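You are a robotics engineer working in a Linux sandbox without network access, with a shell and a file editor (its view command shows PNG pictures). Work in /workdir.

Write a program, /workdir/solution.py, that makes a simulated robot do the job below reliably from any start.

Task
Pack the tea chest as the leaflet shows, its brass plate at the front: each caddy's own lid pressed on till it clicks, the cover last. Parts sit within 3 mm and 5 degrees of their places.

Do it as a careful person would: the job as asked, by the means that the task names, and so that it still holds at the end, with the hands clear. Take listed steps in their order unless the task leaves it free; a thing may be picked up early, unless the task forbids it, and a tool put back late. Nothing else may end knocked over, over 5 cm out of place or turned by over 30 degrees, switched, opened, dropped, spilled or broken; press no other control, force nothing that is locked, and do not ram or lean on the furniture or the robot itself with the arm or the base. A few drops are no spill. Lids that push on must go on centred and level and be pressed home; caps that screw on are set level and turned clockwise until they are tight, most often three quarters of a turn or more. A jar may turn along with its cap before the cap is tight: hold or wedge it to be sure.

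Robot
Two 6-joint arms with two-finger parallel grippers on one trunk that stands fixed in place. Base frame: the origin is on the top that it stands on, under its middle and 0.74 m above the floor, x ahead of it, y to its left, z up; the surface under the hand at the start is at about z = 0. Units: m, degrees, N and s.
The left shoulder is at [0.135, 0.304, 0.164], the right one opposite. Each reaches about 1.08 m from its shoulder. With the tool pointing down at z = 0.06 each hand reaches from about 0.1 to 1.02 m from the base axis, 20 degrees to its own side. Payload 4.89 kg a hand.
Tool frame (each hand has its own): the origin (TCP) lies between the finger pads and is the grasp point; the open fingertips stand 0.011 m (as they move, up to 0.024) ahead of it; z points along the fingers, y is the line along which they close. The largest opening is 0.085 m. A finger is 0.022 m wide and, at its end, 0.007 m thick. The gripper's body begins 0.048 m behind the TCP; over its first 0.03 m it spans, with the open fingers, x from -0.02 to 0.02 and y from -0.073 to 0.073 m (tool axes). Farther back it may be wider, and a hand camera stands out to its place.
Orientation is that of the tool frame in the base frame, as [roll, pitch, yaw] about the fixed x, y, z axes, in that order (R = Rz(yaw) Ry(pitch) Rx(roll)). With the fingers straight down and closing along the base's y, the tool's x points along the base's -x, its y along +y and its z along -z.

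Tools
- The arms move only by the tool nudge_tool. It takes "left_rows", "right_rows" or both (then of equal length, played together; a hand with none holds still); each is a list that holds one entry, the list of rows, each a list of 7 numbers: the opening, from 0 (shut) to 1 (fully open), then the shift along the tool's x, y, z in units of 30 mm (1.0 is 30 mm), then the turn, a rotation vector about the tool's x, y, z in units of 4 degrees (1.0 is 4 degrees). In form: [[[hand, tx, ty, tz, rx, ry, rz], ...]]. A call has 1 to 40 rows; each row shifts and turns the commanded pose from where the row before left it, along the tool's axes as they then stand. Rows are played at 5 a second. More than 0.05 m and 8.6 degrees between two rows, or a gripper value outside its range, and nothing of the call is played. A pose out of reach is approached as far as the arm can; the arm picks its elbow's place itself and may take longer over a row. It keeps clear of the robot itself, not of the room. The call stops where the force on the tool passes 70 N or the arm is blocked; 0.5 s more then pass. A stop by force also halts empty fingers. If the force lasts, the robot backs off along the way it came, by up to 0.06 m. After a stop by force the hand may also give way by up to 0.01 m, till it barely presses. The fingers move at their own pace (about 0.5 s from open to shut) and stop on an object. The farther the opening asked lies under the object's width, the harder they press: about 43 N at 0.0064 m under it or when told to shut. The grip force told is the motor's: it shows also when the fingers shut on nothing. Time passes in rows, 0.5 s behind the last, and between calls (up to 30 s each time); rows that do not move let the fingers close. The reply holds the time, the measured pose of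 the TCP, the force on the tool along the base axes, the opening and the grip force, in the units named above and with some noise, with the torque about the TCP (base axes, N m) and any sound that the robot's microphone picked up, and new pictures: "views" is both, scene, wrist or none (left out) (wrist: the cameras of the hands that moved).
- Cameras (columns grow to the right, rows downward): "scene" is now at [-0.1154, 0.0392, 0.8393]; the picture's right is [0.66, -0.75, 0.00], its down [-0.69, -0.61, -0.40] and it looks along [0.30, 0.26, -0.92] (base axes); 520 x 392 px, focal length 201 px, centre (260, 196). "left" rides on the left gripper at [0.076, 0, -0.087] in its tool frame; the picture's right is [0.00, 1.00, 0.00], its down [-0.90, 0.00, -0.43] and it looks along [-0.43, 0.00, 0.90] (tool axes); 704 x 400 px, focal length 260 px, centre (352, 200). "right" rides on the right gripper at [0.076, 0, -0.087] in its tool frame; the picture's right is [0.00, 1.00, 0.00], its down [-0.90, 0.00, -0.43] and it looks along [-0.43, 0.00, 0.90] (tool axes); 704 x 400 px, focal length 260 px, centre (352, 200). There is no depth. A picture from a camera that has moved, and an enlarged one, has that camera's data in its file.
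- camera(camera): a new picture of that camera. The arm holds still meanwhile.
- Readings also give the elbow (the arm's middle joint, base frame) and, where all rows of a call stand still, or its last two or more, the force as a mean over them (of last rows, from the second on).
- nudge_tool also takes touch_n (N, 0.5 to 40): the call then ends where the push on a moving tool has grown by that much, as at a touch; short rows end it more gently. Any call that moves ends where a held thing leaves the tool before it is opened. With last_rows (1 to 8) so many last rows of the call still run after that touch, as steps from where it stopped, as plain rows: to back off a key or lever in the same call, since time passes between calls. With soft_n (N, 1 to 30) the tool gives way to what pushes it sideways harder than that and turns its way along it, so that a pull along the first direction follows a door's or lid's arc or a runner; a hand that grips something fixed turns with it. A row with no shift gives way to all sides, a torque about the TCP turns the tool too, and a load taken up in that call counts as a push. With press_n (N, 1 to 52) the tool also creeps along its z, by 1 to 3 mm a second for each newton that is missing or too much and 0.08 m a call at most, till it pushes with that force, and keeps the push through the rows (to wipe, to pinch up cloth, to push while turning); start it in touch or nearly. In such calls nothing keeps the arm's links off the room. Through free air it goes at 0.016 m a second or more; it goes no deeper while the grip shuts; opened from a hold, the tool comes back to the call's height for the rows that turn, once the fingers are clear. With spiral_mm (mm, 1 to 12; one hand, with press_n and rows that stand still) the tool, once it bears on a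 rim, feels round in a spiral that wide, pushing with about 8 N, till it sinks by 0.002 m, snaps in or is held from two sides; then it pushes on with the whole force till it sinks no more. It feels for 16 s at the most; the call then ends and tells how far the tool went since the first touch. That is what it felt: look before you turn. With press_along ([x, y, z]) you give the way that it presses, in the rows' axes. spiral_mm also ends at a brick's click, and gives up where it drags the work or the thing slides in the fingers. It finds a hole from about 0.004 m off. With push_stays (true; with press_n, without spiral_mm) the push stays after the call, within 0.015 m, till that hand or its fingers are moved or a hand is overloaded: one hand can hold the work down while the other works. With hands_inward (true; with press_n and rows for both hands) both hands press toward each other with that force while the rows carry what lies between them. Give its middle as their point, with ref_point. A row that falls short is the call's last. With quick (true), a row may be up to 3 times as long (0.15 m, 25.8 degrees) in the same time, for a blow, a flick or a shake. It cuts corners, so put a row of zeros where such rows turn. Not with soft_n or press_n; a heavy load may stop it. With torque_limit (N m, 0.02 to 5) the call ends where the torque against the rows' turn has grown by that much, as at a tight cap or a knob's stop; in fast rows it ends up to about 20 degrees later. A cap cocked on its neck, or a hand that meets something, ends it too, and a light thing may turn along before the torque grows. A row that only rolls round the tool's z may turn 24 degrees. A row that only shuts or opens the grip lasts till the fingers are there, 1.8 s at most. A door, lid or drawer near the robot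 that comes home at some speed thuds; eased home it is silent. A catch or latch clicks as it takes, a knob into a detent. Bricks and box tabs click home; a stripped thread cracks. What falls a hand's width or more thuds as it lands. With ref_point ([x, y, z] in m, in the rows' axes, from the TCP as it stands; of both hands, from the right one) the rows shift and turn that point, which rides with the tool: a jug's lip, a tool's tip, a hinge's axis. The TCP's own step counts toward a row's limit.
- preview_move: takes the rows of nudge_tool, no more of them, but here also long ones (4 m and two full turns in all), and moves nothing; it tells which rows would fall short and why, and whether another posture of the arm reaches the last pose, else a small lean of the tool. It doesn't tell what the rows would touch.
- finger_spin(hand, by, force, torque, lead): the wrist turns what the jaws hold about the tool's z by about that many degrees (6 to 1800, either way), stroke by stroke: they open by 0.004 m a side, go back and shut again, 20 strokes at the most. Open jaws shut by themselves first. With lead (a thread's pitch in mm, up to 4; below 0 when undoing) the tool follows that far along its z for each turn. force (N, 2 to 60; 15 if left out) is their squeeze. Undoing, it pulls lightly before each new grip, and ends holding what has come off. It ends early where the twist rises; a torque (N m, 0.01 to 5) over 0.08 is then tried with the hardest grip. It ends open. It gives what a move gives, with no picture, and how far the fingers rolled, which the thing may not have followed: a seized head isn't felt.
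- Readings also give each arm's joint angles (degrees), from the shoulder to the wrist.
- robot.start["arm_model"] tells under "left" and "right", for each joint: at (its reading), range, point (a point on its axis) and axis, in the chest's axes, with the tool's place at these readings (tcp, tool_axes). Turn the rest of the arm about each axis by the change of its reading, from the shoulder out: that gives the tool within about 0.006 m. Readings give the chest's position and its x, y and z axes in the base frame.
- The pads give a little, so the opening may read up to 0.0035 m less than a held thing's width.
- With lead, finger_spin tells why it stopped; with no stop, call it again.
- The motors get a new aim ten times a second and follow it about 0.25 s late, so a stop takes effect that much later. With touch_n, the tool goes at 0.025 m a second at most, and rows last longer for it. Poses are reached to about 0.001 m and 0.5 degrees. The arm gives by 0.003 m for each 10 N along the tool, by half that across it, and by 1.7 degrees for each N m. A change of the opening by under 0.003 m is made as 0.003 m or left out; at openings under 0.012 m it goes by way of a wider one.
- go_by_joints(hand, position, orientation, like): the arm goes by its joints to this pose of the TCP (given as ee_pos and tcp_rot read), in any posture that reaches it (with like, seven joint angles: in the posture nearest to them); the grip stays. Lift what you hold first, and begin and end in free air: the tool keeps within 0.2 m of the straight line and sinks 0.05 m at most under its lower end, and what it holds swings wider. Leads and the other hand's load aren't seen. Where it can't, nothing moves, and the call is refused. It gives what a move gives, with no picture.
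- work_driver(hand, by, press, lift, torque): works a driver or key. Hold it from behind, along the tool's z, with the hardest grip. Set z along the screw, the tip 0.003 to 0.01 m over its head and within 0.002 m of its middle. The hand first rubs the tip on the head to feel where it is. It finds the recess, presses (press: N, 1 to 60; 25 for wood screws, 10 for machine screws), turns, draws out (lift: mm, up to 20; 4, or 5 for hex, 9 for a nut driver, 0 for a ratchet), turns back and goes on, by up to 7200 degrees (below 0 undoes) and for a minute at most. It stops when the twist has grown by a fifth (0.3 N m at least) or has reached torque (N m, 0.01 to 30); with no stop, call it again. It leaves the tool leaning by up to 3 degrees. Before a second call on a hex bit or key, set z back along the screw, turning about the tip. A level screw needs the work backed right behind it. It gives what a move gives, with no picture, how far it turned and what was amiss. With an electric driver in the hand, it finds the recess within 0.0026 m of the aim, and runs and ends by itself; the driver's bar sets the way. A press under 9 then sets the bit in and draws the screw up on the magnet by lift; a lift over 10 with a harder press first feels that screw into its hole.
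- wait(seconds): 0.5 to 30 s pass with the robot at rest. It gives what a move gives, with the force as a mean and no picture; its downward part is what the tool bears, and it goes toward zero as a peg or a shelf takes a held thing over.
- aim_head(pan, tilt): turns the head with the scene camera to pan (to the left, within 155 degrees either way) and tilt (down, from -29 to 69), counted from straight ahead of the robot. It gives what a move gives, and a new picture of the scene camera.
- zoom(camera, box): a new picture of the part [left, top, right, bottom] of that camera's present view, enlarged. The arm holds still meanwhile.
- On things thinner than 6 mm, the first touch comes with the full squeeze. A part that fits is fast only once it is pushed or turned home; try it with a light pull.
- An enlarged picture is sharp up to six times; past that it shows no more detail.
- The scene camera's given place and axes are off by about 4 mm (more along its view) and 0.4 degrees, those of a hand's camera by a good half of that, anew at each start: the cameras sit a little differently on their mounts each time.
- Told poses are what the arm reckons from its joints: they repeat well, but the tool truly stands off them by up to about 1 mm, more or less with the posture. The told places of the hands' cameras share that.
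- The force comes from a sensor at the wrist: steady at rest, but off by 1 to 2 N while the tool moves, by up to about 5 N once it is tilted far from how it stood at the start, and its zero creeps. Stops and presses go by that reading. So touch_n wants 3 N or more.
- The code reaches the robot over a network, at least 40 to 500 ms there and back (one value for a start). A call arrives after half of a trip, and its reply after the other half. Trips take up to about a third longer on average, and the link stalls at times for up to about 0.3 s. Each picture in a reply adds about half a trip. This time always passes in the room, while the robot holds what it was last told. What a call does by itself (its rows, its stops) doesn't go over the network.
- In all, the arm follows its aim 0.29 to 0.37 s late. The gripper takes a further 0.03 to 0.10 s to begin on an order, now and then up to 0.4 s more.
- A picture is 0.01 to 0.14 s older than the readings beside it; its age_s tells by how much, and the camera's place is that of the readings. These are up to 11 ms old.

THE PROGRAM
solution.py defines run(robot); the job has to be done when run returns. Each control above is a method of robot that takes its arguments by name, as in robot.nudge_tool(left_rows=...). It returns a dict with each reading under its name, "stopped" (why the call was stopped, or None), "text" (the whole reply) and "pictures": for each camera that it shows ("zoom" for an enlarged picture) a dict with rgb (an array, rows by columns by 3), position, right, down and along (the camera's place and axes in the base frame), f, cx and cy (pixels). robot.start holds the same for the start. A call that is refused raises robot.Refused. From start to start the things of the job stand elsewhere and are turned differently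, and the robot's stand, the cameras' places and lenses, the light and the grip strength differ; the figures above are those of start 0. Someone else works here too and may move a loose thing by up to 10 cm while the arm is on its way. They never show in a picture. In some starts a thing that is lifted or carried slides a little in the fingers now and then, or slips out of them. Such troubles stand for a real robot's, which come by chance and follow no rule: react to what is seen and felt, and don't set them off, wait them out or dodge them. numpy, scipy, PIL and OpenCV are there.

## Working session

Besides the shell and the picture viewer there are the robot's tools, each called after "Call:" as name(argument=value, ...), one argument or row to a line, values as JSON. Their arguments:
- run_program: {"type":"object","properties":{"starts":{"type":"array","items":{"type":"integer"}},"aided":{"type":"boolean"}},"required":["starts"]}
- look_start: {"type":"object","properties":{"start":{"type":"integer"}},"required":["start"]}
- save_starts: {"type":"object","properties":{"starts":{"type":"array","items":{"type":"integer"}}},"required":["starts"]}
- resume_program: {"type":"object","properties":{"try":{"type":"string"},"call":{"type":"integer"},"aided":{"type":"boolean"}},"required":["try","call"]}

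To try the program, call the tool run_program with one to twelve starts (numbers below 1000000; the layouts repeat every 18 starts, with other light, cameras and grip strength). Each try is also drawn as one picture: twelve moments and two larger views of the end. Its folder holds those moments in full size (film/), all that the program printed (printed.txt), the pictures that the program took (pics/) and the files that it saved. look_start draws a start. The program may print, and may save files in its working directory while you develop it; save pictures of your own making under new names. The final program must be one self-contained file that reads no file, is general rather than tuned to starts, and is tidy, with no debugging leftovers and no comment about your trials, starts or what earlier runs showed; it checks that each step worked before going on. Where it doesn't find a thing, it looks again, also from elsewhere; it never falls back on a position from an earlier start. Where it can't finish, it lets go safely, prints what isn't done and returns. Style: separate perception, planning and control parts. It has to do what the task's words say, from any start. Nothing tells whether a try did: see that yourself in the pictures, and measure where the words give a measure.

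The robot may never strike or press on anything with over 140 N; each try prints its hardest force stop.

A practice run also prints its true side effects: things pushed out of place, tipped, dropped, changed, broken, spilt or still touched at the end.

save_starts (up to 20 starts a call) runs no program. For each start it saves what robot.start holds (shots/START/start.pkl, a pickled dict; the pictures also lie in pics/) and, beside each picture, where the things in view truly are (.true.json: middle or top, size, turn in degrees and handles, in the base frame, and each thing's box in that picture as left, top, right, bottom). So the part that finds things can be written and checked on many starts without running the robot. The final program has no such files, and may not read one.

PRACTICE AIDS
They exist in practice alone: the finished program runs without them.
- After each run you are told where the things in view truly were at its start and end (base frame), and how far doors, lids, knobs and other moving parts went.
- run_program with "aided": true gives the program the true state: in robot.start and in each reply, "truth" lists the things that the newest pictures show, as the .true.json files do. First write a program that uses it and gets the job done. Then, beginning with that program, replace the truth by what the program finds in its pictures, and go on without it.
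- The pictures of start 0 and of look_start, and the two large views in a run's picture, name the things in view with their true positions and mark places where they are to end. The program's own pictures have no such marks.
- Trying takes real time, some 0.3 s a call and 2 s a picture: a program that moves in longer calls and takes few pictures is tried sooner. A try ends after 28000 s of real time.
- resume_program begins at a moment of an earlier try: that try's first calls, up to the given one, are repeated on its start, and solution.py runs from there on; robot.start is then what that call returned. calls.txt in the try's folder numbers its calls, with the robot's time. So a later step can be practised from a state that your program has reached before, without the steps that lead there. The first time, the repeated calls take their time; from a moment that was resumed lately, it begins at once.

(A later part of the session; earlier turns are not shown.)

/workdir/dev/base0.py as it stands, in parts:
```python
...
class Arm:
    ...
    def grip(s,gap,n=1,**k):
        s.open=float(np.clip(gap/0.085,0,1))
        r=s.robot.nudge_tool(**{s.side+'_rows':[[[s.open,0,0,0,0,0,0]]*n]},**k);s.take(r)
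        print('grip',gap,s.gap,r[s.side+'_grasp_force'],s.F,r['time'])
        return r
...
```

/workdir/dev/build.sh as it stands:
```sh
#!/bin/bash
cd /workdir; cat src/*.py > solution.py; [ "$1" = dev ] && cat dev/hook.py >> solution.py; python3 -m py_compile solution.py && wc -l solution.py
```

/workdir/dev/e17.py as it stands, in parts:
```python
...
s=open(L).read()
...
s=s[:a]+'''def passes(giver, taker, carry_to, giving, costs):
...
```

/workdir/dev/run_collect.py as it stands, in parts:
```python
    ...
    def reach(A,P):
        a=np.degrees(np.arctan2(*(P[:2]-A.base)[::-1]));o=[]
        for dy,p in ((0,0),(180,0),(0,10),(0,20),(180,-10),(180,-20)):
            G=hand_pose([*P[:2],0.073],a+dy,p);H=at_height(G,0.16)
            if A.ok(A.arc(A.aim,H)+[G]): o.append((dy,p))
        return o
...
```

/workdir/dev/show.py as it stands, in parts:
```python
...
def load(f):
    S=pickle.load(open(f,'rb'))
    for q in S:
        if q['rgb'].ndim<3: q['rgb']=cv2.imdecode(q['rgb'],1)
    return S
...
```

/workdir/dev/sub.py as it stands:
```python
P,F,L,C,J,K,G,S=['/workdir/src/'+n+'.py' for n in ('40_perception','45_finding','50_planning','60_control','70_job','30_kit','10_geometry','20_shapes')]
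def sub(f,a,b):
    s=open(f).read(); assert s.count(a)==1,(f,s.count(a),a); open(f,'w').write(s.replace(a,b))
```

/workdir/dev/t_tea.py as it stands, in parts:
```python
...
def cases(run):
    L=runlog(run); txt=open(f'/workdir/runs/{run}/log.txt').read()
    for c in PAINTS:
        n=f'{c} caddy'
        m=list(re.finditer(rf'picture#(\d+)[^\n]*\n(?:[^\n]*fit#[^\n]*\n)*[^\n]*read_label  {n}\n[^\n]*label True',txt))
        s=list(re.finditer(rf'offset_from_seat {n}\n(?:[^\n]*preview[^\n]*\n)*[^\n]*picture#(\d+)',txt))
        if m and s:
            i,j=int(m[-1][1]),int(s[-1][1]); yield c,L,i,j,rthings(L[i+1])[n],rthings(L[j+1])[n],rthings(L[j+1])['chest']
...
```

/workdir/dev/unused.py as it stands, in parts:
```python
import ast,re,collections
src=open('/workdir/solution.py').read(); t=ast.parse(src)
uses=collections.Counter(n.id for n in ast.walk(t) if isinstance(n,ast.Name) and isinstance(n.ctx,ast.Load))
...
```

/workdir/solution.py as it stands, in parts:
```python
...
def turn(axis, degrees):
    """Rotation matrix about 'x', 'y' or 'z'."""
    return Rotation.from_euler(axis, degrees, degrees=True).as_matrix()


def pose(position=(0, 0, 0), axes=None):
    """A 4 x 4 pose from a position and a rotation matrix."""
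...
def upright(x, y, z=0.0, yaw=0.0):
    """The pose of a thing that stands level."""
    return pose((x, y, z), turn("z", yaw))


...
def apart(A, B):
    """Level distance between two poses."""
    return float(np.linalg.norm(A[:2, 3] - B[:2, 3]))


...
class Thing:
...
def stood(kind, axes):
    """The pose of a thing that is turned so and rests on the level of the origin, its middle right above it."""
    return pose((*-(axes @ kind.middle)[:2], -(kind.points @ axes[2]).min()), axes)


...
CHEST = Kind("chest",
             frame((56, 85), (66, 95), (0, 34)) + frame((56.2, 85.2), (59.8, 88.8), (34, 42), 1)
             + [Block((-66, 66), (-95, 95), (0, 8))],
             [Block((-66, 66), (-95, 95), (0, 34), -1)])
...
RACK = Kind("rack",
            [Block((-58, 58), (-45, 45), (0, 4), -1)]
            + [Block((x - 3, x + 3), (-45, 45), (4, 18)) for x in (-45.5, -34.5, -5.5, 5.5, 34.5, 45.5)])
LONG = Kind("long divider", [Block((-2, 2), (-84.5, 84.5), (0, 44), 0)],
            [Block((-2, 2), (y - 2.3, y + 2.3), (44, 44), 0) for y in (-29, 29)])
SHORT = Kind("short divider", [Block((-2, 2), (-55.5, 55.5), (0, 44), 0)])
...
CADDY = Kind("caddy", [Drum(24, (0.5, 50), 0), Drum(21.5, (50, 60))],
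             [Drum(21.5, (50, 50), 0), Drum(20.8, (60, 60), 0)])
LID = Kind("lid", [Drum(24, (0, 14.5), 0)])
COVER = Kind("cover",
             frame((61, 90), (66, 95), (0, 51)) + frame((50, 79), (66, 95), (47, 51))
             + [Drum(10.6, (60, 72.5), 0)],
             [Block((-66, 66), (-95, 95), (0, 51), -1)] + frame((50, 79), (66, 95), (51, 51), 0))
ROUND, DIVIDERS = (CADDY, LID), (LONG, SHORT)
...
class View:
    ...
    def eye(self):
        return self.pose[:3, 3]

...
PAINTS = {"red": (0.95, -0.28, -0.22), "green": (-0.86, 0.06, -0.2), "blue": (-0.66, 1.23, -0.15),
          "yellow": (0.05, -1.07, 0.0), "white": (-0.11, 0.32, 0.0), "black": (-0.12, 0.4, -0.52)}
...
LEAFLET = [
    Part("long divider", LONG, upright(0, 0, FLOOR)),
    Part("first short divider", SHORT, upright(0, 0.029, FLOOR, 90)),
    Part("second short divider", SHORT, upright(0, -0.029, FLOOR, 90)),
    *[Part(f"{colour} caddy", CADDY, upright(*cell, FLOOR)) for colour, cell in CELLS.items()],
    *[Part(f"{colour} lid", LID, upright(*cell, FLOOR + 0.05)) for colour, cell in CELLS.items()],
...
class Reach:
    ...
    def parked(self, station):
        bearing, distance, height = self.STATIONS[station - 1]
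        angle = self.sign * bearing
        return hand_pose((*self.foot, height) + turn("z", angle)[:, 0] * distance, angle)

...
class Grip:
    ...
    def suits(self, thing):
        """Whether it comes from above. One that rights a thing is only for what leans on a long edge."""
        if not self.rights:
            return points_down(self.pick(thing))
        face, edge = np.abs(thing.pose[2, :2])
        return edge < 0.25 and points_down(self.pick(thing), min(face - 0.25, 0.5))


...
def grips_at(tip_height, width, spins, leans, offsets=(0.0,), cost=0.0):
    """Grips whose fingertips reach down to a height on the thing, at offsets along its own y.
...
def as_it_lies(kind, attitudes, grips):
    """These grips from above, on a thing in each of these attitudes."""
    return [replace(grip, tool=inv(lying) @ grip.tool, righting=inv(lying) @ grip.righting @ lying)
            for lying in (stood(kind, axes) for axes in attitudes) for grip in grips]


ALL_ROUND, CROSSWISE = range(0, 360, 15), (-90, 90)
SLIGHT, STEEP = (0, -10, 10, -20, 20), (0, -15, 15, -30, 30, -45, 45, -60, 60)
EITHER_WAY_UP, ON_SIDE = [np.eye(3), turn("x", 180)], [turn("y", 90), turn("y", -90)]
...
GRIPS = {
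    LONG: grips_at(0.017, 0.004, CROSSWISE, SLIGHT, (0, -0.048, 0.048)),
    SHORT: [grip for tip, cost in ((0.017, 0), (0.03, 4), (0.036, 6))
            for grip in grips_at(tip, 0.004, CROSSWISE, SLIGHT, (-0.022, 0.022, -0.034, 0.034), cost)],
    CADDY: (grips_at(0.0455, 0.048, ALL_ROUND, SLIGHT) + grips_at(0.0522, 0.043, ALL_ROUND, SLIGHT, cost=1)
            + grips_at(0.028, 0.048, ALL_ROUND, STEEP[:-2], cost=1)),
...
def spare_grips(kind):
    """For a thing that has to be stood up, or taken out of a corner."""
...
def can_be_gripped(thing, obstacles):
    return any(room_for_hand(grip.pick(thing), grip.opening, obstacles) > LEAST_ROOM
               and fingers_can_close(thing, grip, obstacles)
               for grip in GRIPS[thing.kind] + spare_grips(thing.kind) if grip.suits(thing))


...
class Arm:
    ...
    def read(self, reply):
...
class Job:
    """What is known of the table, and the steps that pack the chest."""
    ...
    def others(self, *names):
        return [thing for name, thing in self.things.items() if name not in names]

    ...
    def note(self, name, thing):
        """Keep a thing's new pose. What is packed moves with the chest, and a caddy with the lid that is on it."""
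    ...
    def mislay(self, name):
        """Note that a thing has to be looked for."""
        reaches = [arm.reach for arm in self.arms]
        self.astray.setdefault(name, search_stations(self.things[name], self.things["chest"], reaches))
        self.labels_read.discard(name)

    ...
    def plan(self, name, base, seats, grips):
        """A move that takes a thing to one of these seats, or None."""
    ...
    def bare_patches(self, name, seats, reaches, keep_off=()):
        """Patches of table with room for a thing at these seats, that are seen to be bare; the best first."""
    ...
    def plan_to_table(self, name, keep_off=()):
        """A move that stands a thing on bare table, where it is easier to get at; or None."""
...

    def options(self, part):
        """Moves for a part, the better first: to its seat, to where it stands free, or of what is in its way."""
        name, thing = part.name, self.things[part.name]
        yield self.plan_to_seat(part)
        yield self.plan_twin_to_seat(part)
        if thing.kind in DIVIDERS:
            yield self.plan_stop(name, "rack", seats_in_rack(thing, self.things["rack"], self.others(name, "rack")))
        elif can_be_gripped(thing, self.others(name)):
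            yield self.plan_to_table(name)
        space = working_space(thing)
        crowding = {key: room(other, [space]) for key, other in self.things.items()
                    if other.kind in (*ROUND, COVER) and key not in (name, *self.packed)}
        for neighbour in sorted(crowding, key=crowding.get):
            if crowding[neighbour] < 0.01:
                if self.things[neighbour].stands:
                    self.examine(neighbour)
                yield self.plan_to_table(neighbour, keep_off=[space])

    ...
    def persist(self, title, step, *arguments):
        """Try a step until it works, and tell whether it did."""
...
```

View /workdir/pics/a.png

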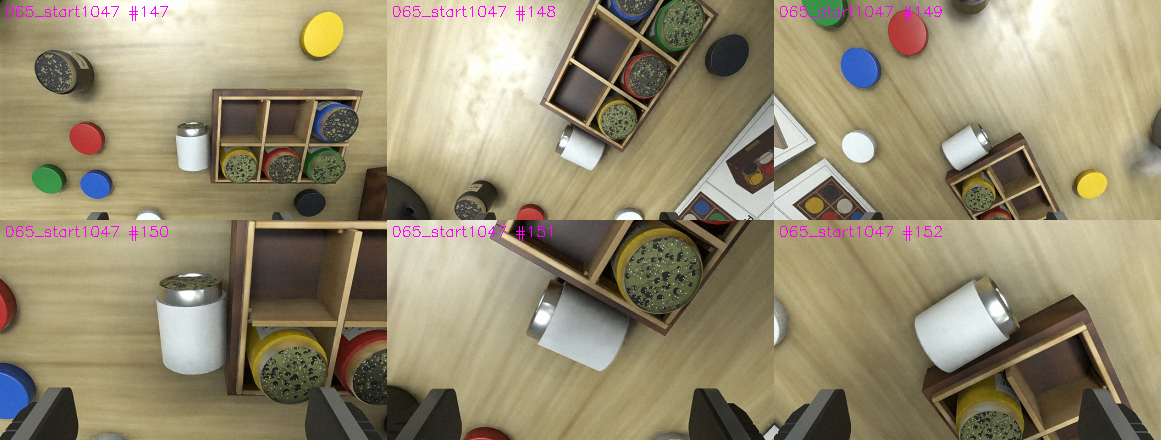

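```bash
cd /workdir; sed -n 210,470p src/50_planning.py | cut -c1-160
```

```text
    def pick(self, thing):
        return thing.pose @ self.righting @ self.tool

    def fingertips(self, thing):
        tips = [(0, side * self.opening / 2, fingertip_reach(self.opening)) for side in (-1, 1)]
        return apply(self.pick(thing), tips)

    def suits(self, thing):
        """Whether it comes from above. One that rights a thing is only for what leans on a long edge."""
        if not self.rights:
            return points_down(self.pick(thing))
        face, edge = np.abs(thing.pose[2, :2])
        return edge < 0.25 and points_down(self.pick(thing), min(face - 0.25, 0.5))


def points_down(tool, most_slope=0.77):
    """Whether the fingers point downward, and close along a line that is level enough."""
    return tool[2, 2] < -0.45 and abs(tool[2, 1]) < most_slope


def grips_at(tip_height, width, spins, leans, offsets=(0.0,), cost=0.0):
    """Grips whose fingertips reach down to a height on the thing, at offsets along its own y.

    Fingers that lean far take hold with their lower corners.
    """
    def tool(spin, lean, offset):
        corner = 0.008 * (abs(lean) > 25)
        height = tip_height + (0.011 - corner) * np.sin(np.radians(abs(lean)))
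        return hand_pose((0, offset, height), spin, lean) @ pose((corner * np.sign(lean), 0, -fingertip_reach(width)))

    return [Grip(tool(spin, lean, offset), width, width + spare, cost + 15 * abs(offset) + (spare < 0.01))
            for spin, lean, offset, spare in product(spins, leans, offsets, (0.016, 0.005))]


def as_it_lies(kind, attitudes, grips):
    """These grips from above, on a thing in each of these attitudes."""
    return [replace(grip, tool=inv(lying) @ grip.tool, righting=inv(lying) @ grip.righting @ lying)
            for lying in (stood(kind, axes) for axes in attitudes) for grip in grips]


ALL_ROUND, CROSSWISE = range(0, 360, 15), (-90, 90)
SLIGHT, STEEP = (0, -10, 10, -20, 20), (0, -15, 15, -30, 30, -45, 45, -60, 60)
EITHER_WAY_UP, ON_SIDE = [np.eye(3), turn("x", 180)], [turn("y", 90), turn("y", -90)]

# For a thing that stands and goes to its seat.
GRIPS = {
    LONG: grips_at(0.017, 0.004, CROSSWISE, SLIGHT, (0, -0.048, 0.048)),
    SHORT: [grip for tip, cost in ((0.017, 0), (0.03, 4), (0.036, 6))
            for grip in grips_at(tip, 0.004, CROSSWISE, SLIGHT, (-0.022, 0.022, -0.034, 0.034), cost)],
    CADDY: (grips_at(0.0455, 0.048, ALL_ROUND, SLIGHT) + grips_at(0.0522, 0.043, ALL_ROUND, SLIGHT, cost=1)
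            + grips_at(0.028, 0.048, ALL_ROUND, STEEP[:-2], cost=1)),
    LID: grips_at(0.003, 0.048, ALL_ROUND, SLIGHT),
    COVER: grips_at(0.057, 0.022, ALL_ROUND, SLIGHT[:3]),
}


@lru_cache
def spare_grips(kind):
    """For a thing that has to be stood up, or taken out of a corner."""
    if kind is COVER:
        return grips_at(0.057, 0.022, ALL_ROUND, STEEP[:5])
    if kind in ROUND:
        tips = (0.003,) if kind is LID else (0.018, 0.032, 0.0455)
        lying = [turn("x", 90) @ turn("z", spin) for spin in ALL_ROUND if kind is CADDY]
        on_end = [grip for tip in tips for grip in grips_at(tip, 0.048, ALL_ROUND, STEEP)]
        return (as_it_lies(kind, EITHER_WAY_UP, on_end)
                + as_it_lies(kind, lying, grips_at(0.013, 0.048, CROSSWISE, (0,), (0.01,))))
    end = kind.points[:, 1].max() - 0.008
    offsets = (-0.012, 0.012, -0.042, 0.042, -end, end)
    by_faces = [grip for tip, cost in ((0.017, 0), (0.03, 1.5))
                for grip in grips_at(tip, 0.004, CROSSWISE, STEEP, offsets, cost)]
    by_faces += [replace(grip, opening=0.088 * np.sin(np.radians(angle)) + 0.011,
                         righting=pose(axes=turn("y", way * angle)))
                 for angle, tip in ((25, 0.028), (40, 0.021)) for way in (-1, 1)
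                 for grip in grips_at(tip, 0.004, CROSSWISE, STEEP[:5], offsets, angle / 6)[::2]]
    by_edges = grips_at(-0.008, 0.044, CROSSWISE, STEEP, offsets, 1)
    by_edges += [replace(grip, grounded=True) for grip in grips_at(0.0015, 0.044, CROSSWISE, STEEP, offsets, 2)]
    by_edges = [replace(grip, cost=grip.cost + 3 * edge_on(apply(grip.tool, HAND_CAMERA[:3, 3]), Thing(kind, pose())))
                for grip in as_it_lies(kind, ON_SIDE, by_edges)]
    return as_it_lies(kind, EITHER_WAY_UP, by_faces) + by_edges


def centred_between_fingers(in_hand, grip):
    """A thing's pose in the tool's axes once the closing fingers have lined it up."""
    lined_up = inv(grip.tool)
    lined_up[[0, 2], 3] = in_hand[[0, 2], 3]
    return lined_up


def levelled(tool, opening):
    """The pose rolled round its lower fingertip until both tips are at one height."""
    upward = np.sign(tool[2, 1]) * tool[:3, 1]
    tip = pose(apply(tool, (0, 0, fingertip_reach(opening))) - upward * opening / 2)
    roll, _ = Rotation.align_vectors([upward * (1, 1, 0)], [upward])
    return tip @ pose(axes=roll.as_matrix()) @ inv(tip) @ tool


def backed_off(tool, distance):
    return tool @ pose((0, 0, -distance))


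# ---------------------------------------------------------------- planning: carries

CARRY_CLEARANCE = 0.085     # of a carried thing's foot above the table
LEAST_ROOM = 0.001
APPROACH = 0.045            # the fingers come to a thing, and leave it, along their length by so much


@dataclass(frozen=True, eq=False)
class Carry:
    """A way to move a thing from where it is to a goal pose."""
    thing: Thing
    grip: Grip
    goal: np.ndarray

    @property
    def pick(self):
        return self.grip.pick(self.thing)

    @property
    def drop(self):
        return self.goal @ self.grip.tool

    @cached_property
    def height(self):
        """The height of the TCP on the way."""
        load = apply(inv(self.grip.tool), self.thing.kind.points)
        hang = max(-(load @ tool[2, :3]).min() for tool in (self.pick, self.drop))
        return max(CARRY_CLEARANCE + hang, self.pick[2, 3] + 0.03)

    def route(self, reach):
        return reach.route(self.pick, self.drop, self.height)


def room_for_hand(tool, opening, obstacles):
    hand = hand_at(tool, opening)
    return room(hand, obstacles) if hand.points[:, 2].min() > 0 else 0


def fingers_can_close(thing, grip, obstacles):
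    """Whether the open fingers fit round a thing, and meet nothing else as they shut."""
    pick = grip.pick(thing)
    return room(hand_at(pick, grip.opening), [thing]) > 0 and all(
        room(hand_at(pick, gap), obstacles) > LEAST_ROOM for gap in np.arange(grip.width, grip.opening, 0.015))


def can_be_gripped(thing, obstacles):
    return any(room_for_hand(grip.pick(thing), grip.opening, obstacles) > LEAST_ROOM
               and fingers_can_close(thing, grip, obstacles)
               for grip in GRIPS[thing.kind] + spare_grips(thing.kind) if grip.suits(thing))


def cheapest_first(costs):
    return sorted((option for option in costs if np.isfinite(costs[option])), key=costs.get)


def fingerprint(tool):
    return (np.round(tool, 4) + 0.0).tobytes()


class Chooser:
    """Weighs the ways in which one arm can move a thing without touching the obstacles.

    Picks that bring the fingertips near to a shunned pair of points, where one has failed, come last.
    """

    def __init__(self, reach, obstacles, shunned):
        self.reach, self.obstacles, self.shunned = reach, obstacles, shunned
        self.costs = {}
        self.barred = set()     # tool poses that the arm has turned out not to reach

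    def cost(self, tool, opening):
        key = fingerprint(tool), opening
        if key not in self.costs:
            self.costs[key] = max(map(self.reach.strain, (tool, backed_off(tool, APPROACH)))) + awkwardness(tool)
            if np.isfinite(self.costs[key]):
                spare = room_for_hand(tool, opening, self.obstacles + self.reach.body(tool))
                self.costs[key] += max(0.008 - spare, 0) / 0.002 if spare > LEAST_ROOM else np.inf
        return self.costs[key]

    def pick_cost(self, thing, grip):
        if not grip.suits(thing):
            return np.inf
        pick = grip.pick(thing)
        tips = grip.fingertips(thing)
        failures = sum(np.exp(-(norm(tips - pair) / 0.03) ** 2)
                       for before in self.shunned for pair in (before, before[::-1]))
        return grip.cost + self.cost(pick, grip.opening) + 4 * abs(pick[2, 1]) + 3.5 * failures

    def drop_cost(self, grip, goal):
        drop = goal @ grip.tool
        return self.cost(drop, grip.release_opening) if points_down(drop, most_slope=0.05) else np.inf

    def is_clear(self, carry):
        if self.barred & {fingerprint(carry.pick), fingerprint(carry.drop)}:
            return False
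        return fingers_can_close(carry.thing, carry.grip, self.obstacles) and all(
            room(carry.thing.at(tool @ inv(carry.grip.tool)), self.reach.body(tool)) > 0.008
            for leg in carry.route(self.reach) for tool in leg[::-2])

    def carries(self, thing, goals, grips):
        """The ways to take a thing to one of the goals, the best first."""
        picks = {grip: self.pick_cost(thing, grip) for grip in grips}
        return filter(self.is_clear, cheapest_first(
            {Carry(thing, grip, goal): picks[grip] + self.drop_cost(grip, goal)
             for grip in cheapest_first(picks) for goal in goals}))

    def picks(self, thing, grips):
        """The grips by which a thing can be taken, the best first and no two nearly alike."""
        given = []
        for grip in cheapest_first({grip: self.pick_cost(thing, grip) for grip in grips}):
            if not any(map(grip.is_like, given)) and fingers_can_close(thing, grip, self.obstacles):
                given.append(grip)
                yield grip

    def endings(self, goals, grips):
        """The best goal for each grip, and the costs of those grips by which a thing can be set down."""
        best = {grip: min(goals, key=lambda goal: self.drop_cost(grip, goal)) for grip in grips}
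        costs = {grip: grip.cost + self.drop_cost(grip, goal) for grip, goal in best.items()}
        return best, {grip: costs[grip] for grip in cheapest_first(costs)}

    def nudges(self, divider, distances):
        """Ways for the shut fingertips to push a divider to where it can be gripped: the first and last tool pose."""
        heading = wrap(np.degrees(np.arctan2(divider.pose[1, 1], divider.pose[0, 1])) - 135, 180) + 135
        for distance, yaw in product(distances, heading + np.array([0, 180, 90, -90])):
            way = turn("z", yaw)[:, 0]
            track = [divider.at(shifted(divider.pose, *way * step)) for step in np.arange(distance, 0, -0.003)]
            slides_freely = all(room(there, self.obstacles) > -0.0015 for there in track)
            if slides_freely and can_be_gripped(track[0], self.obstacles):
                rear = divider.points[divider.points @ way < (divider.points @ way).min() + 0.003]
                spot = np.r_[rear.mean(axis=0)[:2] - 0.016 * way[:2], max(rear[:, 2].mean() - 0.005, 0.0015)]
                pushes = ([shifted(tool, *way * step) for step in np.linspace(0, distance + 0.006, 4)]
                          for tool in pressing_poses(self.reach, spot, yaw)
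                          if room(hand_at(tool, 0), [divider]) > 0.002)
                yield from islice(((push[0], push[-1]) for push in pushes
                                   if all(np.isfinite(self.cost(tool, 0)) for tool in push)), 2)


MEETING_POINT = np.array([0.32, 0.0, 0.21])


@lru_cache(maxsize=None)
def meeting_pose(giver, taker, kind, giving, taking):
    """A pose in free air at which a thing can pass from one grip to another, or None. The hands lean apart."""
    if not -0.8 < giving.way @ taking.way < 0.72 or any(
            room(hand_at(backed_off(mover.tool, back), mover.opening), [hand_at(holder.tool, holder.width)]) < 0.006
            for mover, holder in ((taking, giving), (giving, taking)) for back in (0, 0.02)):
        return None
    leaning, _ = Rotation.align_vectors([(0, 0, -1), (0, -giver.sign, 0)],
                                        [giving.way + taking.way, giving.way - taking.way])
    about_middle = pose(axes=leaning.as_matrix()) @ pose(-kind.middle)
    poses = {yaw: upright(*MEETING_POINT, yaw) @ about_middle for yaw in (0, -30, 30)}
    strains = {yaw: giver.strain(poses[yaw] @ giving.tool) + taker.strain(poses[yaw] @ taking.tool) for yaw in poses}
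    return next((poses[yaw] for yaw in cheapest_first(strains)), None)


def passes(giver, taker, thing, giving, costs):
    """The carries that end where a second hand can take the thing over, each with that hand's grip; the best first."""
    for taking in sorted(costs, key=lambda grip: costs[grip] + 3 * abs(grip.way @ giving.way)):
        meeting = meeting_pose(giver.reach, taker.reach, thing.kind, giving, taking)
        if meeting is not None:
```

```bash
cd /workdir; sed -n '470,$p' src/50_planning.py | cut -c1-160; grep -n "^CADDY\|^LID" -A3 src/30_kit.py | cut -c1-160; grep -n "def hand_at" -B2 -A22 src/30_kit.py | cut -c1-160; grep -n "def fingertip_reach" -A5 src/*.py | cut -c1-160;  grep -n "def stood" -A6 src/*.py | cut -c1-160
```

```text
        if meeting is not None:
            yield Carry(thing, giving, meeting), taking


def relays(first, second, thing, picks, goals):
    """The chains of carries, by two arms in turn, that take a thing from these picks to a goal; short ones first."""
    plain = {grip: grip.cost for grip in spare_grips(thing.kind) if grip.is_plain}
    endings = {chooser: chooser.endings(goals, plain) for chooser in (first, second)}

    def finished(giver, taker, held, giving):
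        goal_for, costs = endings[taker]
        return ([carry, Carry(held.at(carry.goal), taking, goal_for[taking])]
                for carry, taking in passes(giver, taker, held, giving, costs))

    def direct(pick):
        return islice(finished(first, second, thing, pick), 12)

    def there_and_back(pick):
        return ([carry, *rest] for carry, middle in islice(passes(first, second, thing, pick, plain), 24)
                for rest in islice(finished(second, first, thing.at(carry.goal), middle), 1))

    for chains, pick in product((direct, there_and_back), picks):
        yield from islice((chain for chain in chains(pick) if first.is_clear(chain[0])), 3)


def pressing_poses(reach, point, yaw):
    """Tool poses with the lowest edge of the shut fingertips on a point, those nearest to this yaw first."""
    def cost(tool):
        return reach.strain(tool) + awkwardness(upright(0, 0, 0, -yaw) @ tool)

    tools = [hand_pose(point, yaw + aside, lean) @ pose((0.011 * np.sign(lean), 0, -fingertip_reach(0)))
             for aside in range(-180, 180, 30) for lean in SLIGHT]
    return sorted((tool for tool in tools if np.isfinite(cost(tool))), key=cost)


# ---------------------------------------------------------------- planning: stops on the way to the seat

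def seats_in_rack(divider, rack, others):
    """The seats in the rack's axes at which a divider can stand in a free slot, other than the one it is in."""
    def is_free(there):
        return room(there, others) > 0.004 and not (divider.stands and apart(there.pose, divider.pose) < 0.02)

    seats = [upright(x, 0, 0.004, yaw) for x in RACK_SLOTS for yaw in (0, 180)]
    return [seat for seat in seats if is_free(divider.at(rack.pose @ seat))]


def seats_on_table(thing):
    """The poses round the origin in which a thing may be stood on the table."""
    yaws = (0, 180) if thing.kind is COVER else (0, -30, 30) if thing.kind is CADDY and thing.stands else ALL_ROUND
    return [upright(0, 0, 0, yaw) for yaw in yaws]


def box_round(points, margin=0.0):
    """A kind that is a plain box round these points, down to the table."""
    low, high = points.min(axis=0) - margin, points.max(axis=0) + margin
    return Kind("box", [Block(*zip(low * (1, 1, 0) / MM, high / MM))])


def working_space(thing):
    """The room that a hand may need round a thing."""
    return Thing(box_round(thing.points, 0.02 if thing.stands else 0.07), pose())


def free_patches(thing, seats, chest, reaches, obstacles):
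    """Patches of table for a thing at these seats, clear of the obstacles and in good reach; the best first."""
    def cost(place):
        distances = [reach.distance(place[:3, 3]) for reach in reaches]
        return sum(5 * max(0.3 - d, d - 0.8, 0) for d in distances) + apart(place, thing.pose)

    box = box_round(np.vstack([thing.at(seat).points for seat in seats]), 0.008 if thing.kind is COVER else 0.025)
    xs = np.arange(0.16, chest.place[0] + LEAFLETS_BEHIND_CHEST - 0.015 - box.points[:, 0].max(), 0.01)
    ys = chest.place[1] + np.arange(-0.5, 0.39 + box.points[:, 1].max(), 0.02)
    places = sorted((upright(x, y) for x in xs for y in ys), key=cost)
    return (patch for patch in (Thing(box, place) for place in places)
            if room(patch, obstacles) > 0.005 and all(room(obstacle, [patch]) > 0.005 for obstacle in obstacles))
103:CADDY = Kind("caddy", [Drum(24, (0.5, 50), 0), Drum(21.5, (50, 60))],
104-             [Drum(21.5, (50, 50), 0), Drum(20.8, (60, 60), 0)])
105:LID = Kind("lid", [Drum(24, (0, 14.5), 0)])
106-COVER = Kind("cover",
107-             frame((61, 90), (66, 95), (0, 51)) + frame((50, 79), (66, 95), (47, 51))
108-             + [Drum(10.6, (60, 72.5), 0)],
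130-
131-
132:def hand_at(tool_pose, gap):
133-    return Thing(hand_kind(round(float(gap), 3)), tool_pose)
134-
135-
136-FOOT = Kind("arm's foot", [Drum(76, (0, 235))])
137-SHOULDER = Kind("shoulder", [Drum(75, (0, 210))])       # lies level, and swings round the foot
src/30_kit.py:113:def fingertip_reach(gap):
src/30_kit.py-114-    """How far the fingertips stand ahead of the TCP at an opening."""
src/30_kit.py-115-    return np.sqrt(0.057 ** 2 - (gap / 2 - 0.005) ** 2) - 0.033
src/30_kit.py-116-
src/30_kit.py-117-
src/30_kit.py-118-@lru_cache
src/30_kit.py:65:def stood(kind, axes):
src/30_kit.py-66-    """The pose of a thing that is turned so and rests on the level of the origin, its middle right above it."""
src/30_kit.py-67-    return pose((*-(axes @ kind.middle)[:2], -(kind.points @ axes[2]).min()), axes)
src/30_kit.py-68-
src/30_kit.py-69-
src/30_kit.py-70-def distance_to(things, points):
src/30_kit.py-71-    """How far each point lies from the nearest of these things."""
```

```bash
cd /workdir; cat dev/hook_drop.py | cut -c1-220; cat dev/t_plan.py | cut -c1-200 | head -40; awk '/install white caddy/{f=1} f' runs/065_start1047/log.txt | grep "ANYHOW\|SETBACK install" | sed -n '14,17p' | cut -c1-150
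```

```text
# ======== induced drops ========
_install = Job.install; _over = Job.bring_over; _DROPPED = set(); _rng = None
def _bring(job):
    global _rng
    _rng = _rng or np.random.default_rng(int(abs(job.things['chest'].place[0]) * 1e7))
    m = job.move; arm = m.arm; kind = m.carry.thing.kind
    key = m.name if m.base not in (None, 'rack') else None
    if key and key not in _DROPPED and not _DROPPED.add(key) and _rng.random() < _P.get(kind, 0) and len(_GONE) < _MOST:
        _GONE.append(key)
        up = at_height(arm.aim, m.carry.height)
        poses = [at_height(arm.aim, z) for z in np.linspace(arm.aim[2, 3], m.carry.height, 4)[1:]] + [t for leg in arm.reach.route(up, at_height(m.carry.drop, m.carry.height + .015), m.carry.height) for t in leg]
        k = int(min(_rng.geometric(.2), len(poses))); poses = (poses + [poses[-1]] * 2)[:k + 2]
        rows = arm.rows(poses); rr = list(rows.values())[0][0]
        for r in rr[k:]: r[0] = (m.carry.grip.width + 0.008) / 0.085
        arm.read(arm.robot.nudge_tool(**rows)); arm.aim, arm.aim_known = arm.tool, False
        _log('DROP', m.name, k, 'of', len(poses)); print('DROP', m.name)
        arm.set_opening(0)
        raise Setback('induced drop')
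    _over(job)
_GONE = []
Job.bring_over = _bring
def _inst(job, part):
    if part.kind not in _ONLY: raise SystemError
    _install(job, part)
Job.install = _inst
import sys,glob,time,pickle
for f in sorted(glob.glob('/workdir/src/*.py')): exec(compile(open(f).read(),f,'exec'))
np.set_printoptions(precision=2,suppress=True,linewidth=170)
KINDS={k.name:k for k in (CHEST,PLATE,RACK,FULL_RACK,LONG,SHORT,CADDY,LID,COVER)}
class R:
    Refused=KeyError
    start={f'{s}_{k}':v for s,y in (('left',.3),('right',-.3)) for k,v in dict(ee_pos=[.5,y,.3],tcp_rot=[180,0,180],finger_gap=.085,wrist_force=[0,0,0],wrist_torque=[0,0,0],**{'joint angles':[0]*7}).i
class V:
    def frames(s,p): return np.ones(1,bool)
Arm.can_follow=lambda s,l:True
Job.calibrate=lambda s,a:None; Arm.park=Arm.come_back=lambda s,*a:None
def _take(s,arm,*p): s.other(arm).station=max(s.other(arm).station,s.other(arm).reach.station_clear_of(p)); arm.station=0; s.arm=arm
Job.take=_take; Job.examine=lambda s,n:s.labels_read.add(n); Job.survey=lambda s,*a:[V()]
def is_bare(*a): return True
def mk(W,packed):
    j=Job(R()); j.things=dict(W); j.note('chest',j.things['chest']); j.packed=set(packed); return j
def lean(T): return f"{np.degrees(np.arcsin(np.clip(T[2,0],-1,1))):.0f}/{np.degrees(np.arcsin(np.clip(T[2,1],-1,1))):.0f}y{yaw_of(T):.0f}"
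def solve(j,name,most=7):
    part=next(p for p in LEAFLET if p.name==name); out=[]
    for _ in range(most):
        if j.things[name].stands: j.labels_read.add(name)
        m=next(filter(None,j.options(part)),None)
        if not m: out.append('STUCK drags %d'%sum(len(list(j.chooser(a,name,[j.things[name].middle]).nudges(j.things[name],(.015,.03,.045)))) for a in j.arms_for(j.things[name].middle))); break
        txt=''
        while True:
            txt+=f"{m.arm.side[0]}:w{m.carry.grip.width*1000:.0f}{'g'*m.carry.grip.grounded}{'R%.0f'%tilt_of(m.carry.grip.righting) if m.carry.grip.rights else ''} {lean(m.carry.pick)}>{lean(m.carry.d
            if not m.onward: break
            m=m.onward
        g=j.pose_of(m.base)@m.seat; j.note(m.name,j.things[m.name].at(g))
        if m.base not in (None,'rack'): out.append('SEAT'); j.packed.add(name); break
        out.append(f"{'' if m.name==name else m.name+'>'}{m.base or 'tab'} "+txt)
    return out
if __name__=='__main__':
    RES={**pickle.load(open('keep/r1.pkl','rb')),**pickle.load(open('keep/r2.pkl','rb'))}
    for n in eval(sys.argv[1]):
        if n not in RES: continue
        name,p,W,packed=RES[n]; W={k:Thing(KINDS[a],b) for k,(a,b) in W.items()}
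        part=next(q for q in LEAFLET if q.name==name); W[name]=Thing(part.kind,p)
        if part.kind is LID: c=name.replace('lid','caddy'); W[c]=Thing(CADDY,W['chest'].pose@at_height(part.seat,FLOOR)); packed={*packed,c}
        t0=time.time(); print(n,name[:8],f"t{tilt_of(p):.0f} z{W[name].middle[2]*1000:.0f}",' | '.join(solve(j:=mk(W,packed),name)+(solve(j,'second short divider') if name[0]=='f' and 'second short di
[653 960s]   ANYHOW caddy 0.2 round [ 297. -136.   24.] s0.82 at [ 297.4 -136.4   23. ] tilt 90 
[662 981s]   ANYHOW caddy 0.05 round [ 297. -136.   23.] s0.83 at [ 297.3 -136.3   24.4] tilt 90 
[662 981s] SETBACK install no arm can carry it
[671 1001s]   ANYHOW caddy 0.2 round [ 297. -136.   24.] s0.80 at [ 297.3 -136.5   24. ] tilt 90 
```

```bash
cd /workdir/dev; cat > e28.py <<'E'
from sub import *
sub(L,'''EITHER_WAY_UP, ON_SIDE = [np.eye(3), turn("x", 180)], [turn("y", 90), turn("y", -90)]
''','''EITHER_WAY_UP, ON_SIDE = [np.eye(3), turn("x", 180)], [turn("y", 90), turn("y", -90)]
ROLLED = [turn("x", 90) @ turn("z", spin) for spin in ALL_ROUND]
''')
sub(L,'''    COVER: grips_at(0.057, 0.022, ALL_ROUND, SLIGHT[:3]),
}
''','''    COVER: grips_at(0.057, 0.022, ALL_ROUND, SLIGHT[:3]),
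}
# For a caddy that has rolled up against something.
BY_ENDS = as_it_lies(CADDY, ROLLED, grips_at(0.013, 0.06, (0, 180), (0,)))
''')
sub(L,'''        lying = [turn("x", 90) @ turn("z", spin) for spin in ALL_ROUND if kind is CADDY]
''','''        lying = ROLLED if kind is CADDY else []
''')
sub(L,'''def can_be_gripped(thing, obstacles):
''','''def can_be_gripped(thing, obstacles, grips=None):
''')
sub(L,'''               for grip in GRIPS[thing.kind] + spare_grips(thing.kind) if grip.suits(thing))''','''               for grip in grips or GRIPS[thing.kind] + spare_grips(thing.kind) if grip.suits(thing))''')
sub(L,'''def box_round(points, margin=0.0):''','''def seats_on_side(caddy):
    """The poses round the origin in which a fallen caddy may be laid on the table, the same side up."""
    lying = stood(CADDY, max(ROLLED, key=lambda axes: axes[2] @ caddy.pose[2, :3]))
    return [upright(0, 0, 0, yaw) @ lying for yaw in ALL_ROUND]


def box_round(points, margin=0.0):''')
sub(J,'''    def options(self, part):''','''    def plan_by_ends(self, name):
        """A move that takes a fallen caddy by its ends and lays it on bare table; or None."""
        seats = seats_on_side(self.things[name])
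        moves = (self.plan(name, None, [patch @ seat for seat in seats], BY_ENDS)
                 for patch in islice(self.bare_patches(name, seats, [arm.reach for arm in self.arms]), 4))
        return next(filter(None, moves), None)

    def options(self, part):''')
sub(J,'''            yield self.plan_to_table(name)
        space =''','''            yield self.plan_to_table(name)
        if thing.kind is CADDY and not thing.stands and can_be_gripped(thing, self.others(name), BY_ENDS):
            yield self.plan_by_ends(name)
        space =''')
E
python3 e28.py; grep -n "def fit_held" -A22 ../src/4*.py | cut -c1-160
cat > mkresume.py <<'E'
"""mkresume.py RUN SHOT PART : dev build that takes the job up at a logged shot, at that part"""
import sys,pickle,subprocess,numpy as np,glob
run,i,part=sys.argv[1],int(sys.argv[2]),sys.argv[3]
L=pickle.load(open(f'/workdir/runs/{run}/log.pkl','rb'))
W={n:(k,p.tolist()) for n,(k,p) in L[i]['things'].items()}
import re
sides=re.findall(r'picture#\d+ (\w+)',open(f'/workdir/runs/{run}/log.txt').read())
E={s:q['err'].tolist() for s,q in zip(sides[:i+1],L) if q['err'] is not None}
subprocess.run(['/workdir/dev/build.sh','dev'])
open('/workdir/solution.py','a').write(f'''
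def _pack(s):
    K={{k.name:k for k in (CHEST,RACK,LONG,SHORT,CADDY,LID,COVER)}}
    s.things={{n:Thing(K[k],np.array(p)) for n,(k,p) in {W!r}.items()}}
    for n,t in s.things.items():
        if t.kind in ROUND: t.misfits=np.array([0.05 if n.startswith(c) else .6 for c in PAINTS])
    s.note('chest',s.things['chest'])
    for a in s.arms:
        e={E!r}.get(a.side); a.mount_error=None if e is None else np.array(e)
        a.station=next((k for k in (1,2,3) if apart(a.tool,a.reach.parked(k))<.02),0)
        if not a.station: s.arm=a
    k=[p.name for p in LEAFLET].index({part!r}); steps=list(LEAFLET[k:k+{int(sys.argv[4]) if len(sys.argv)>4 else 16}])
    s.packed={{p.name for p in LEAFLET[:k]}}; s.home=set(s.packed); s.mislay({part!r})
    while steps and s.persist(steps[0].name, s.install, steps[0]): del steps[0]
    s.persist("withdrawing", s.withdraw); print('left', [p.name for p in steps])
Job.pack=_pack
''')
E
grep -n "^\[49[6-9] \|^\[50[01] " ../runs/065_start1047/log.txt | cut -c1-110; python3 mkresume.py 065_start1047 62 "white caddy" 2
```

```text
../src/40_perception.py:173:def fit_held(view, thing, tool):
../src/40_perception.py-174-    """A held thing where it truly sits between the fingers, or None if it is not there.
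../src/40_perception.py-175-
../src/40_perception.py-176-    It is taken to have slid, or also swung, only if that explains the picture clearly better.
../src/40_perception.py-177-    A divider that is seen edge-on shows too little for that.
../src/40_perception.py-178-    """
../src/40_perception.py-179-    pads, spin = tool @ pose((0, 0, 0.012)), 1 if thing.kind is COVER else 0
../src/40_perception.py-180-    held, to_beat = None, 0.4
../src/40_perception.py-181-    for freedom in ((1.2, 0.8, 0, 0, 0), (2, 0.8, 2.5, 0, 0), (2, 0.8, 2.5, 0, 2.5), (4, 0.8, 4, 0, 7)):
../src/40_perception.py-182-        fitted = fit([view], thing, looseness(*freedom, spin), pivot=pads)
../src/40_perception.py-183-        if fitted and fitted.support > to_beat:
../src/40_perception.py-184-            held, to_beat = fitted, 1 if edge_on(view.eye, thing) else fitted.support + 0.12
../src/40_perception.py-185-    return held
../src/40_perception.py-186-
../src/40_perception.py-187-
../src/40_perception.py-188-def best_overlay(outlines, leverage):
../src/40_perception.py-189-    """The amounts of each free move that put most of the outlines on edges, by narrowing trials."""
../src/40_perception.py-190-    half = max(outline.half for outline in outlines)
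../src/40_perception.py-191-    edges = np.vstack([np.pad(outline.edges, ((0, 0), (half - outline.half,) * 2)) for outline in outlines])
../src/40_perception.py-192-    chance = np.random.default_rng(0)
../src/40_perception.py-193-    rows, best = np.arange(len(edges)), np.zeros(leverage.shape[1])
../src/40_perception.py-194-    typical = np.median(norm(leverage, axis=1))
../src/40_perception.py-195-    for width in (1.0, 0.5, 0.25, 0.12):
425:[497 693s]    stopped stopped in row 11 (left hand): the held thing left the tool; the commanded pose is n
426:[497 693s] SETBACK bring_over the left arm stopped: stopped in row 11 (left hand): the held thing left the
427:[497 693s] SETBACK install the left arm stopped: stopped in row 11 (left hand): the held thing left the to
428:[497 693s] mislay white caddy
429:[498 694s]       at (259.9,-99.9,167.6 y5.8 t0.3) aim [259.9 -99.9 167.6] F [-0.4 -1.1 -0.2]
430:[498 694s] install white caddy
431:[498 694s] locate white caddy   
432:[501 696s]  picture#75 left (230.2,-100.4,270.6 y0.1 t0.2) f428
2757 solution.py
```

```bash
cd /workdir/dev; python3 mkresume.py 065_start1047 75 "white caddy" 2
```

```text
2757 solution.py
```

Call:
resume_program(
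  try="065_start1047",
  call=498,
)

```text
start 1047: the program ran to its end; ended at 1463 s after 672 calls; force stops 0; side effects: none; picture: runs/066_start1047/film.png
truly, at the start (base frame, m): long divider middle [0.287, 0.22, 0.026], turned -90.0 degrees; short divider middle [0.247, 0.22, 0.026], turned -90.0 degrees; short divider middle [0.207, 0.22, 0.026], turned -90.0 degrees; green tea caddy middle [0.292, -0.246, 0.03], turned -93.0 degrees; red tea caddy middle [0.114, -0.221, 0.03], turned -59.0 degrees; yellow tea caddy middle [0.293, -0.151, 0.03], turned -89.0 degrees; blue tea caddy middle [0.148, -0.084, 0.03], turned -125.0 degrees; white tea caddy middle [0.192, -0.337, 0.03], turned -92.0 degrees; black tea caddy middle [0.206, -0.162, 0.03], turned -106.0 degrees; chest cover middle [0.394, 0.247, 0.037], turned -82.0 degrees; green caddy lid middle [0.356, -0.374, 0.008], turned -74.0 degrees; red caddy lid middle [0.364, -0.178, 0.008], turned -91.0 degrees; yellow caddy lid middle [0.43, -0.1, 0.008], turned -98.0 degrees; blue caddy lid middle [0.366, -0.298, 0.008], turned -72.0 degrees; white caddy lid middle [0.442, -0.217, 0.008], turned -91.0 degrees; black caddy lid middle [0.403, 0.06, 0.008], turned -62.0 degrees
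truly, at the end (base frame, m): long divider middle [0.286, -0.015, 0.03], turned 90.0 degrees; short divider middle [0.286, 0.013, 0.03], turned 0.0 degrees; short divider middle [0.286, -0.045, 0.03], turned 180.0 degrees; green tea caddy middle [0.316, 0.042, 0.038], turned -91.0 degrees; red tea caddy middle [0.315, -0.017, 0.038], turned -91.0 degrees; yellow tea caddy middle [0.315, -0.074, 0.038], turned -91.0 degrees; blue tea caddy middle [0.258, 0.042, 0.038], turned -89.0 degrees; white tea caddy middle [0.258, -0.016, 0.038], turned -90.0 degrees; black tea caddy middle [0.257, -0.074, 0.038], turned -90.0 degrees; chest cover middle [0.394, 0.247, 0.037], turned -82.0 degrees; green caddy lid middle [0.356, -0.374, 0.008], turned -74.0 degrees; red caddy lid middle [0.364, -0.178, 0.008], turned -91.0 degrees; yellow caddy lid middle [0.43, -0.1, 0.008], turned -98.0 degrees; blue caddy lid middle [0.366, -0.298, 0.008], turned -72.0 degrees; white caddy lid middle [0.442, -0.217, 0.008], turned -91.0 degrees; black caddy lid middle [0.403, 0.06, 0.008], turned -62.0 degrees
white caddy: the right arm stopped: stopped in row 1 (right hand): the held thing left the tool; the commanded pose is now the measured one
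white caddy: the left arm stopped: stopped in row 3 (left hand): the held thing left the tool; the commanded pose is now the measured one
white caddy: the fingers did not close on it
black caddy: the black caddy was not where it had been
left []
9 done real 666 cpu 167 sim 1463 calls 672 pics 72
```

```bash
cd /workdir; grep -v "picture#\|      at \|preview\|locate\|mislay\|SETBACK install\|read_label\|fit#.*refit" runs/066_start1047/log.txt | cut -c1-150 | head -75
```

```text
[0 0s] install white caddy
[9 703s]   ANYHOW caddy 0.2 round [ 259. -100.   30.] s0.83 at [ 297.3 -136.7   24. ] tilt 90 
[18 726s]   ANYHOW caddy 0.05 round [ 297. -137.   24.] s0.83 at [ 297.4 -136.3   24.2] tilt 90 
[21 740s] plan white caddy   
[22 740s]   -> left pick (297.4,-136.3,31.4 y-86.8 t0.0) drop (270.0,-254.9,31.2 y-0.0 t0.0) w 0.06 open 0.076  righting 0 None
[22 740s] grasp white caddy
[28 751s]   gap 0.06
[28 751s] bring_over
[32 755s]   fit#8 fit_held caddy 0.83 (306.8,-223.8,123.9 y89.9 t89.8) moved[ 1.6  0.9 -0. ] 
[32 755s]   fit#8 fit_held caddy 0.90 (307.6,-224.3,122.3 y89.9 t89.8) moved[ 2.4  0.4 -1.6] 
[32 755s]   fit#8 fit_held caddy 0.89 (307.6,-224.3,122.2 y89.9 t89.8) moved[ 2.4  0.4 -1.6] 
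[32 755s]   fit#8 fit_held caddy 0.89 (307.7,-224.3,122.2 y89.9 t89.8) moved[ 2.5  0.5 -1.7] 
[32 755s] set_down  
[40 766s]   => set_down 0.4
[49 775s]   ANYHOW caddy 0.2 round [ 270. -255.   24.] s0.82 at [ 283.2 -256.    23.5] tilt 90 
[58 796s]   ANYHOW caddy 0.05 round [ 283. -256.   24.] s0.78 at [ 282.9 -255.7   24.6] tilt 90 
[58 796s] plan_to_table white caddy
[61 808s] plan white caddy   
[61 808s] plan_relay white caddy  
[108 833s]   -> left pick (283.0,-245.7,34.3 y-90.3 t0.0) drop (320.0,14.0,209.8 y-90.0 t45.0) w 0.048 open 0.064  righting 0 None
[108 833s]   -> right pick (320.0,-25.8,235.8 y-39.2 t45.0) drop (280.0,-234.9,66.7 y-0.0 t0.0) w 0.048 open 0.064  righting 0 None
[108 833s] grasp white caddy
[114 846s]   gap 0.048
[114 846s] hand_over
[117 850s]   fit#17 fit_held caddy 0.84 (321.4,19.6,190.6 y89.9 t45.1) moved[ 1.3 -1.7  1.7] 
[117 850s]   fit#17 fit_held caddy 0.86 (321.5,20.4,190.8 y89.9 t45.1) moved[ 1.5 -0.9  1.9] 
[117 850s]   fit#17 fit_held caddy 0.87 (321.5,20.3,190.6 y89.9 t45.8) moved[ 1.4 -1.3  1.4] 
[117 850s]   fit#17 fit_held caddy 0.87 (321.5,20.3,190.6 y89.9 t45.8) moved[ 1.4 -1.3  1.4] 
[126 869s] bring_over
[130 873s]   fit#18 fit_held caddy 0.73 (313.7,-233.9,214.0 y120.2 t0.1) moved[-2.  1.  0.] 
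[130 873s]   fit#18 fit_held caddy 0.88 (314.5,-233.8,212.3 y120.2 t0.1) moved[-1.2  1.1 -1.6] 
[130 873s]   fit#18 fit_held caddy 0.89 (314.9,-233.8,212.3 y120.2 t0.4) moved[-1.   1.1 -1.7] 
[130 873s]   fit#18 fit_held caddy 0.89 (314.9,-233.8,212.3 y120.2 t0.4) moved[-1.   1.1 -1.7] 
[130 873s] set_down  
[137 883s]   => set_down 0.1
[137 883s] examine white caddy
[140 885s]   label False 
[143 888s]   label False 
[146 892s]   label True 
[146 892s] plan white caddy chest  
[147 892s]   -> right pick (280.7,-234.9,73.8 y42.6 t0.0) drop (259.1,-14.8,81.5 y-45.3 t0.0) w 0.043 open 0.059  righting 0 chest
[147 892s] grasp white caddy
[153 902s]   gap 0.0428
[153 902s] bring_over
[156 904s]    stopped stopped in row 1 (right hand): the held thing left the tool; the commanded pose is now the measured one heard None gap 0.0552 0.
[156 904s] SETBACK bring_over the right arm stopped: stopped in row 1 (right hand): the held thing left the tool; the commanded pose is now the measur
[157 905s] install white caddy
[166 915s]   ANYHOW caddy 0.2 round [ 281. -235.   30.] s0.82 at [ 127.8 -315.7   23.8] tilt 91 
[189 962s]   ANYHOW caddy 0.05 round [ 128. -316.   24.] s0.67 at [ 129.4 -316.4   24. ] tilt 90 
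[207 996s]   ANYHOW caddy 0.05 round [ 129. -316.   24.] s0.87 at [ 129.4 -316.2   24.3] tilt 90 
[207 996s] plan_to_table white caddy
[210 1011s] plan white caddy   
[210 1011s] plan_relay white caddy  
[243 1025s] plan white caddy   
[243 1025s] plan_relay white caddy  
[282 1045s] plan white caddy   
[282 1045s] plan_relay white caddy  
[321 1065s] plan white caddy   
[321 1065s] plan_relay white caddy  
[363 1092s] plan white caddy   
[373 1101s]   -> left pick (130.8,-314.7,32.0 y-132.1 t15.0) drop (267.9,-254.9,31.8 y0.0 t15.0) w 0.06 open 0.076  righting 0 None
[373 1101s] grasp white caddy
[379 1115s]   gap 0.06
[379 1115s] bring_over
[383 1120s]   fit#35 fit_held caddy 0.79 (309.1,-223.6,124.3 y90.0 t89.9) moved[1.1 1.  0.3] 
[383 1120s]   fit#35 fit_held caddy 0.87 (310.0,-223.9,123.6 y90.0 t89.9) moved[ 2.   0.7 -0.4] 
[383 1120s]   fit#35 fit_held caddy 0.88 (310.0,-223.9,123.6 y90.0 t89.9) moved[ 2.   0.7 -0.3] 
[383 1120s]   fit#35 fit_held caddy 0.89 (310.0,-223.9,123.6 y90.0 t89.9) moved[ 2.   0.7 -0.4] 
[383 1120s] set_down  
[390 1130s]   => set_down 0.7
[399 1139s]   ANYHOW caddy 0.2 round [ 270. -255.   24.] s0.84 at [ 269.9 -255.8   23.5] tilt 90 
[408 1160s]   ANYHOW caddy 0.05 round [ 270. -256.   23.] s0.78 at [ 269.9 -255.7   24. ] tilt 90 
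[408 1160s] plan_to_table white caddy
[411 1172s] plan white caddy   
[411 1172s] plan_relay white caddy  
```

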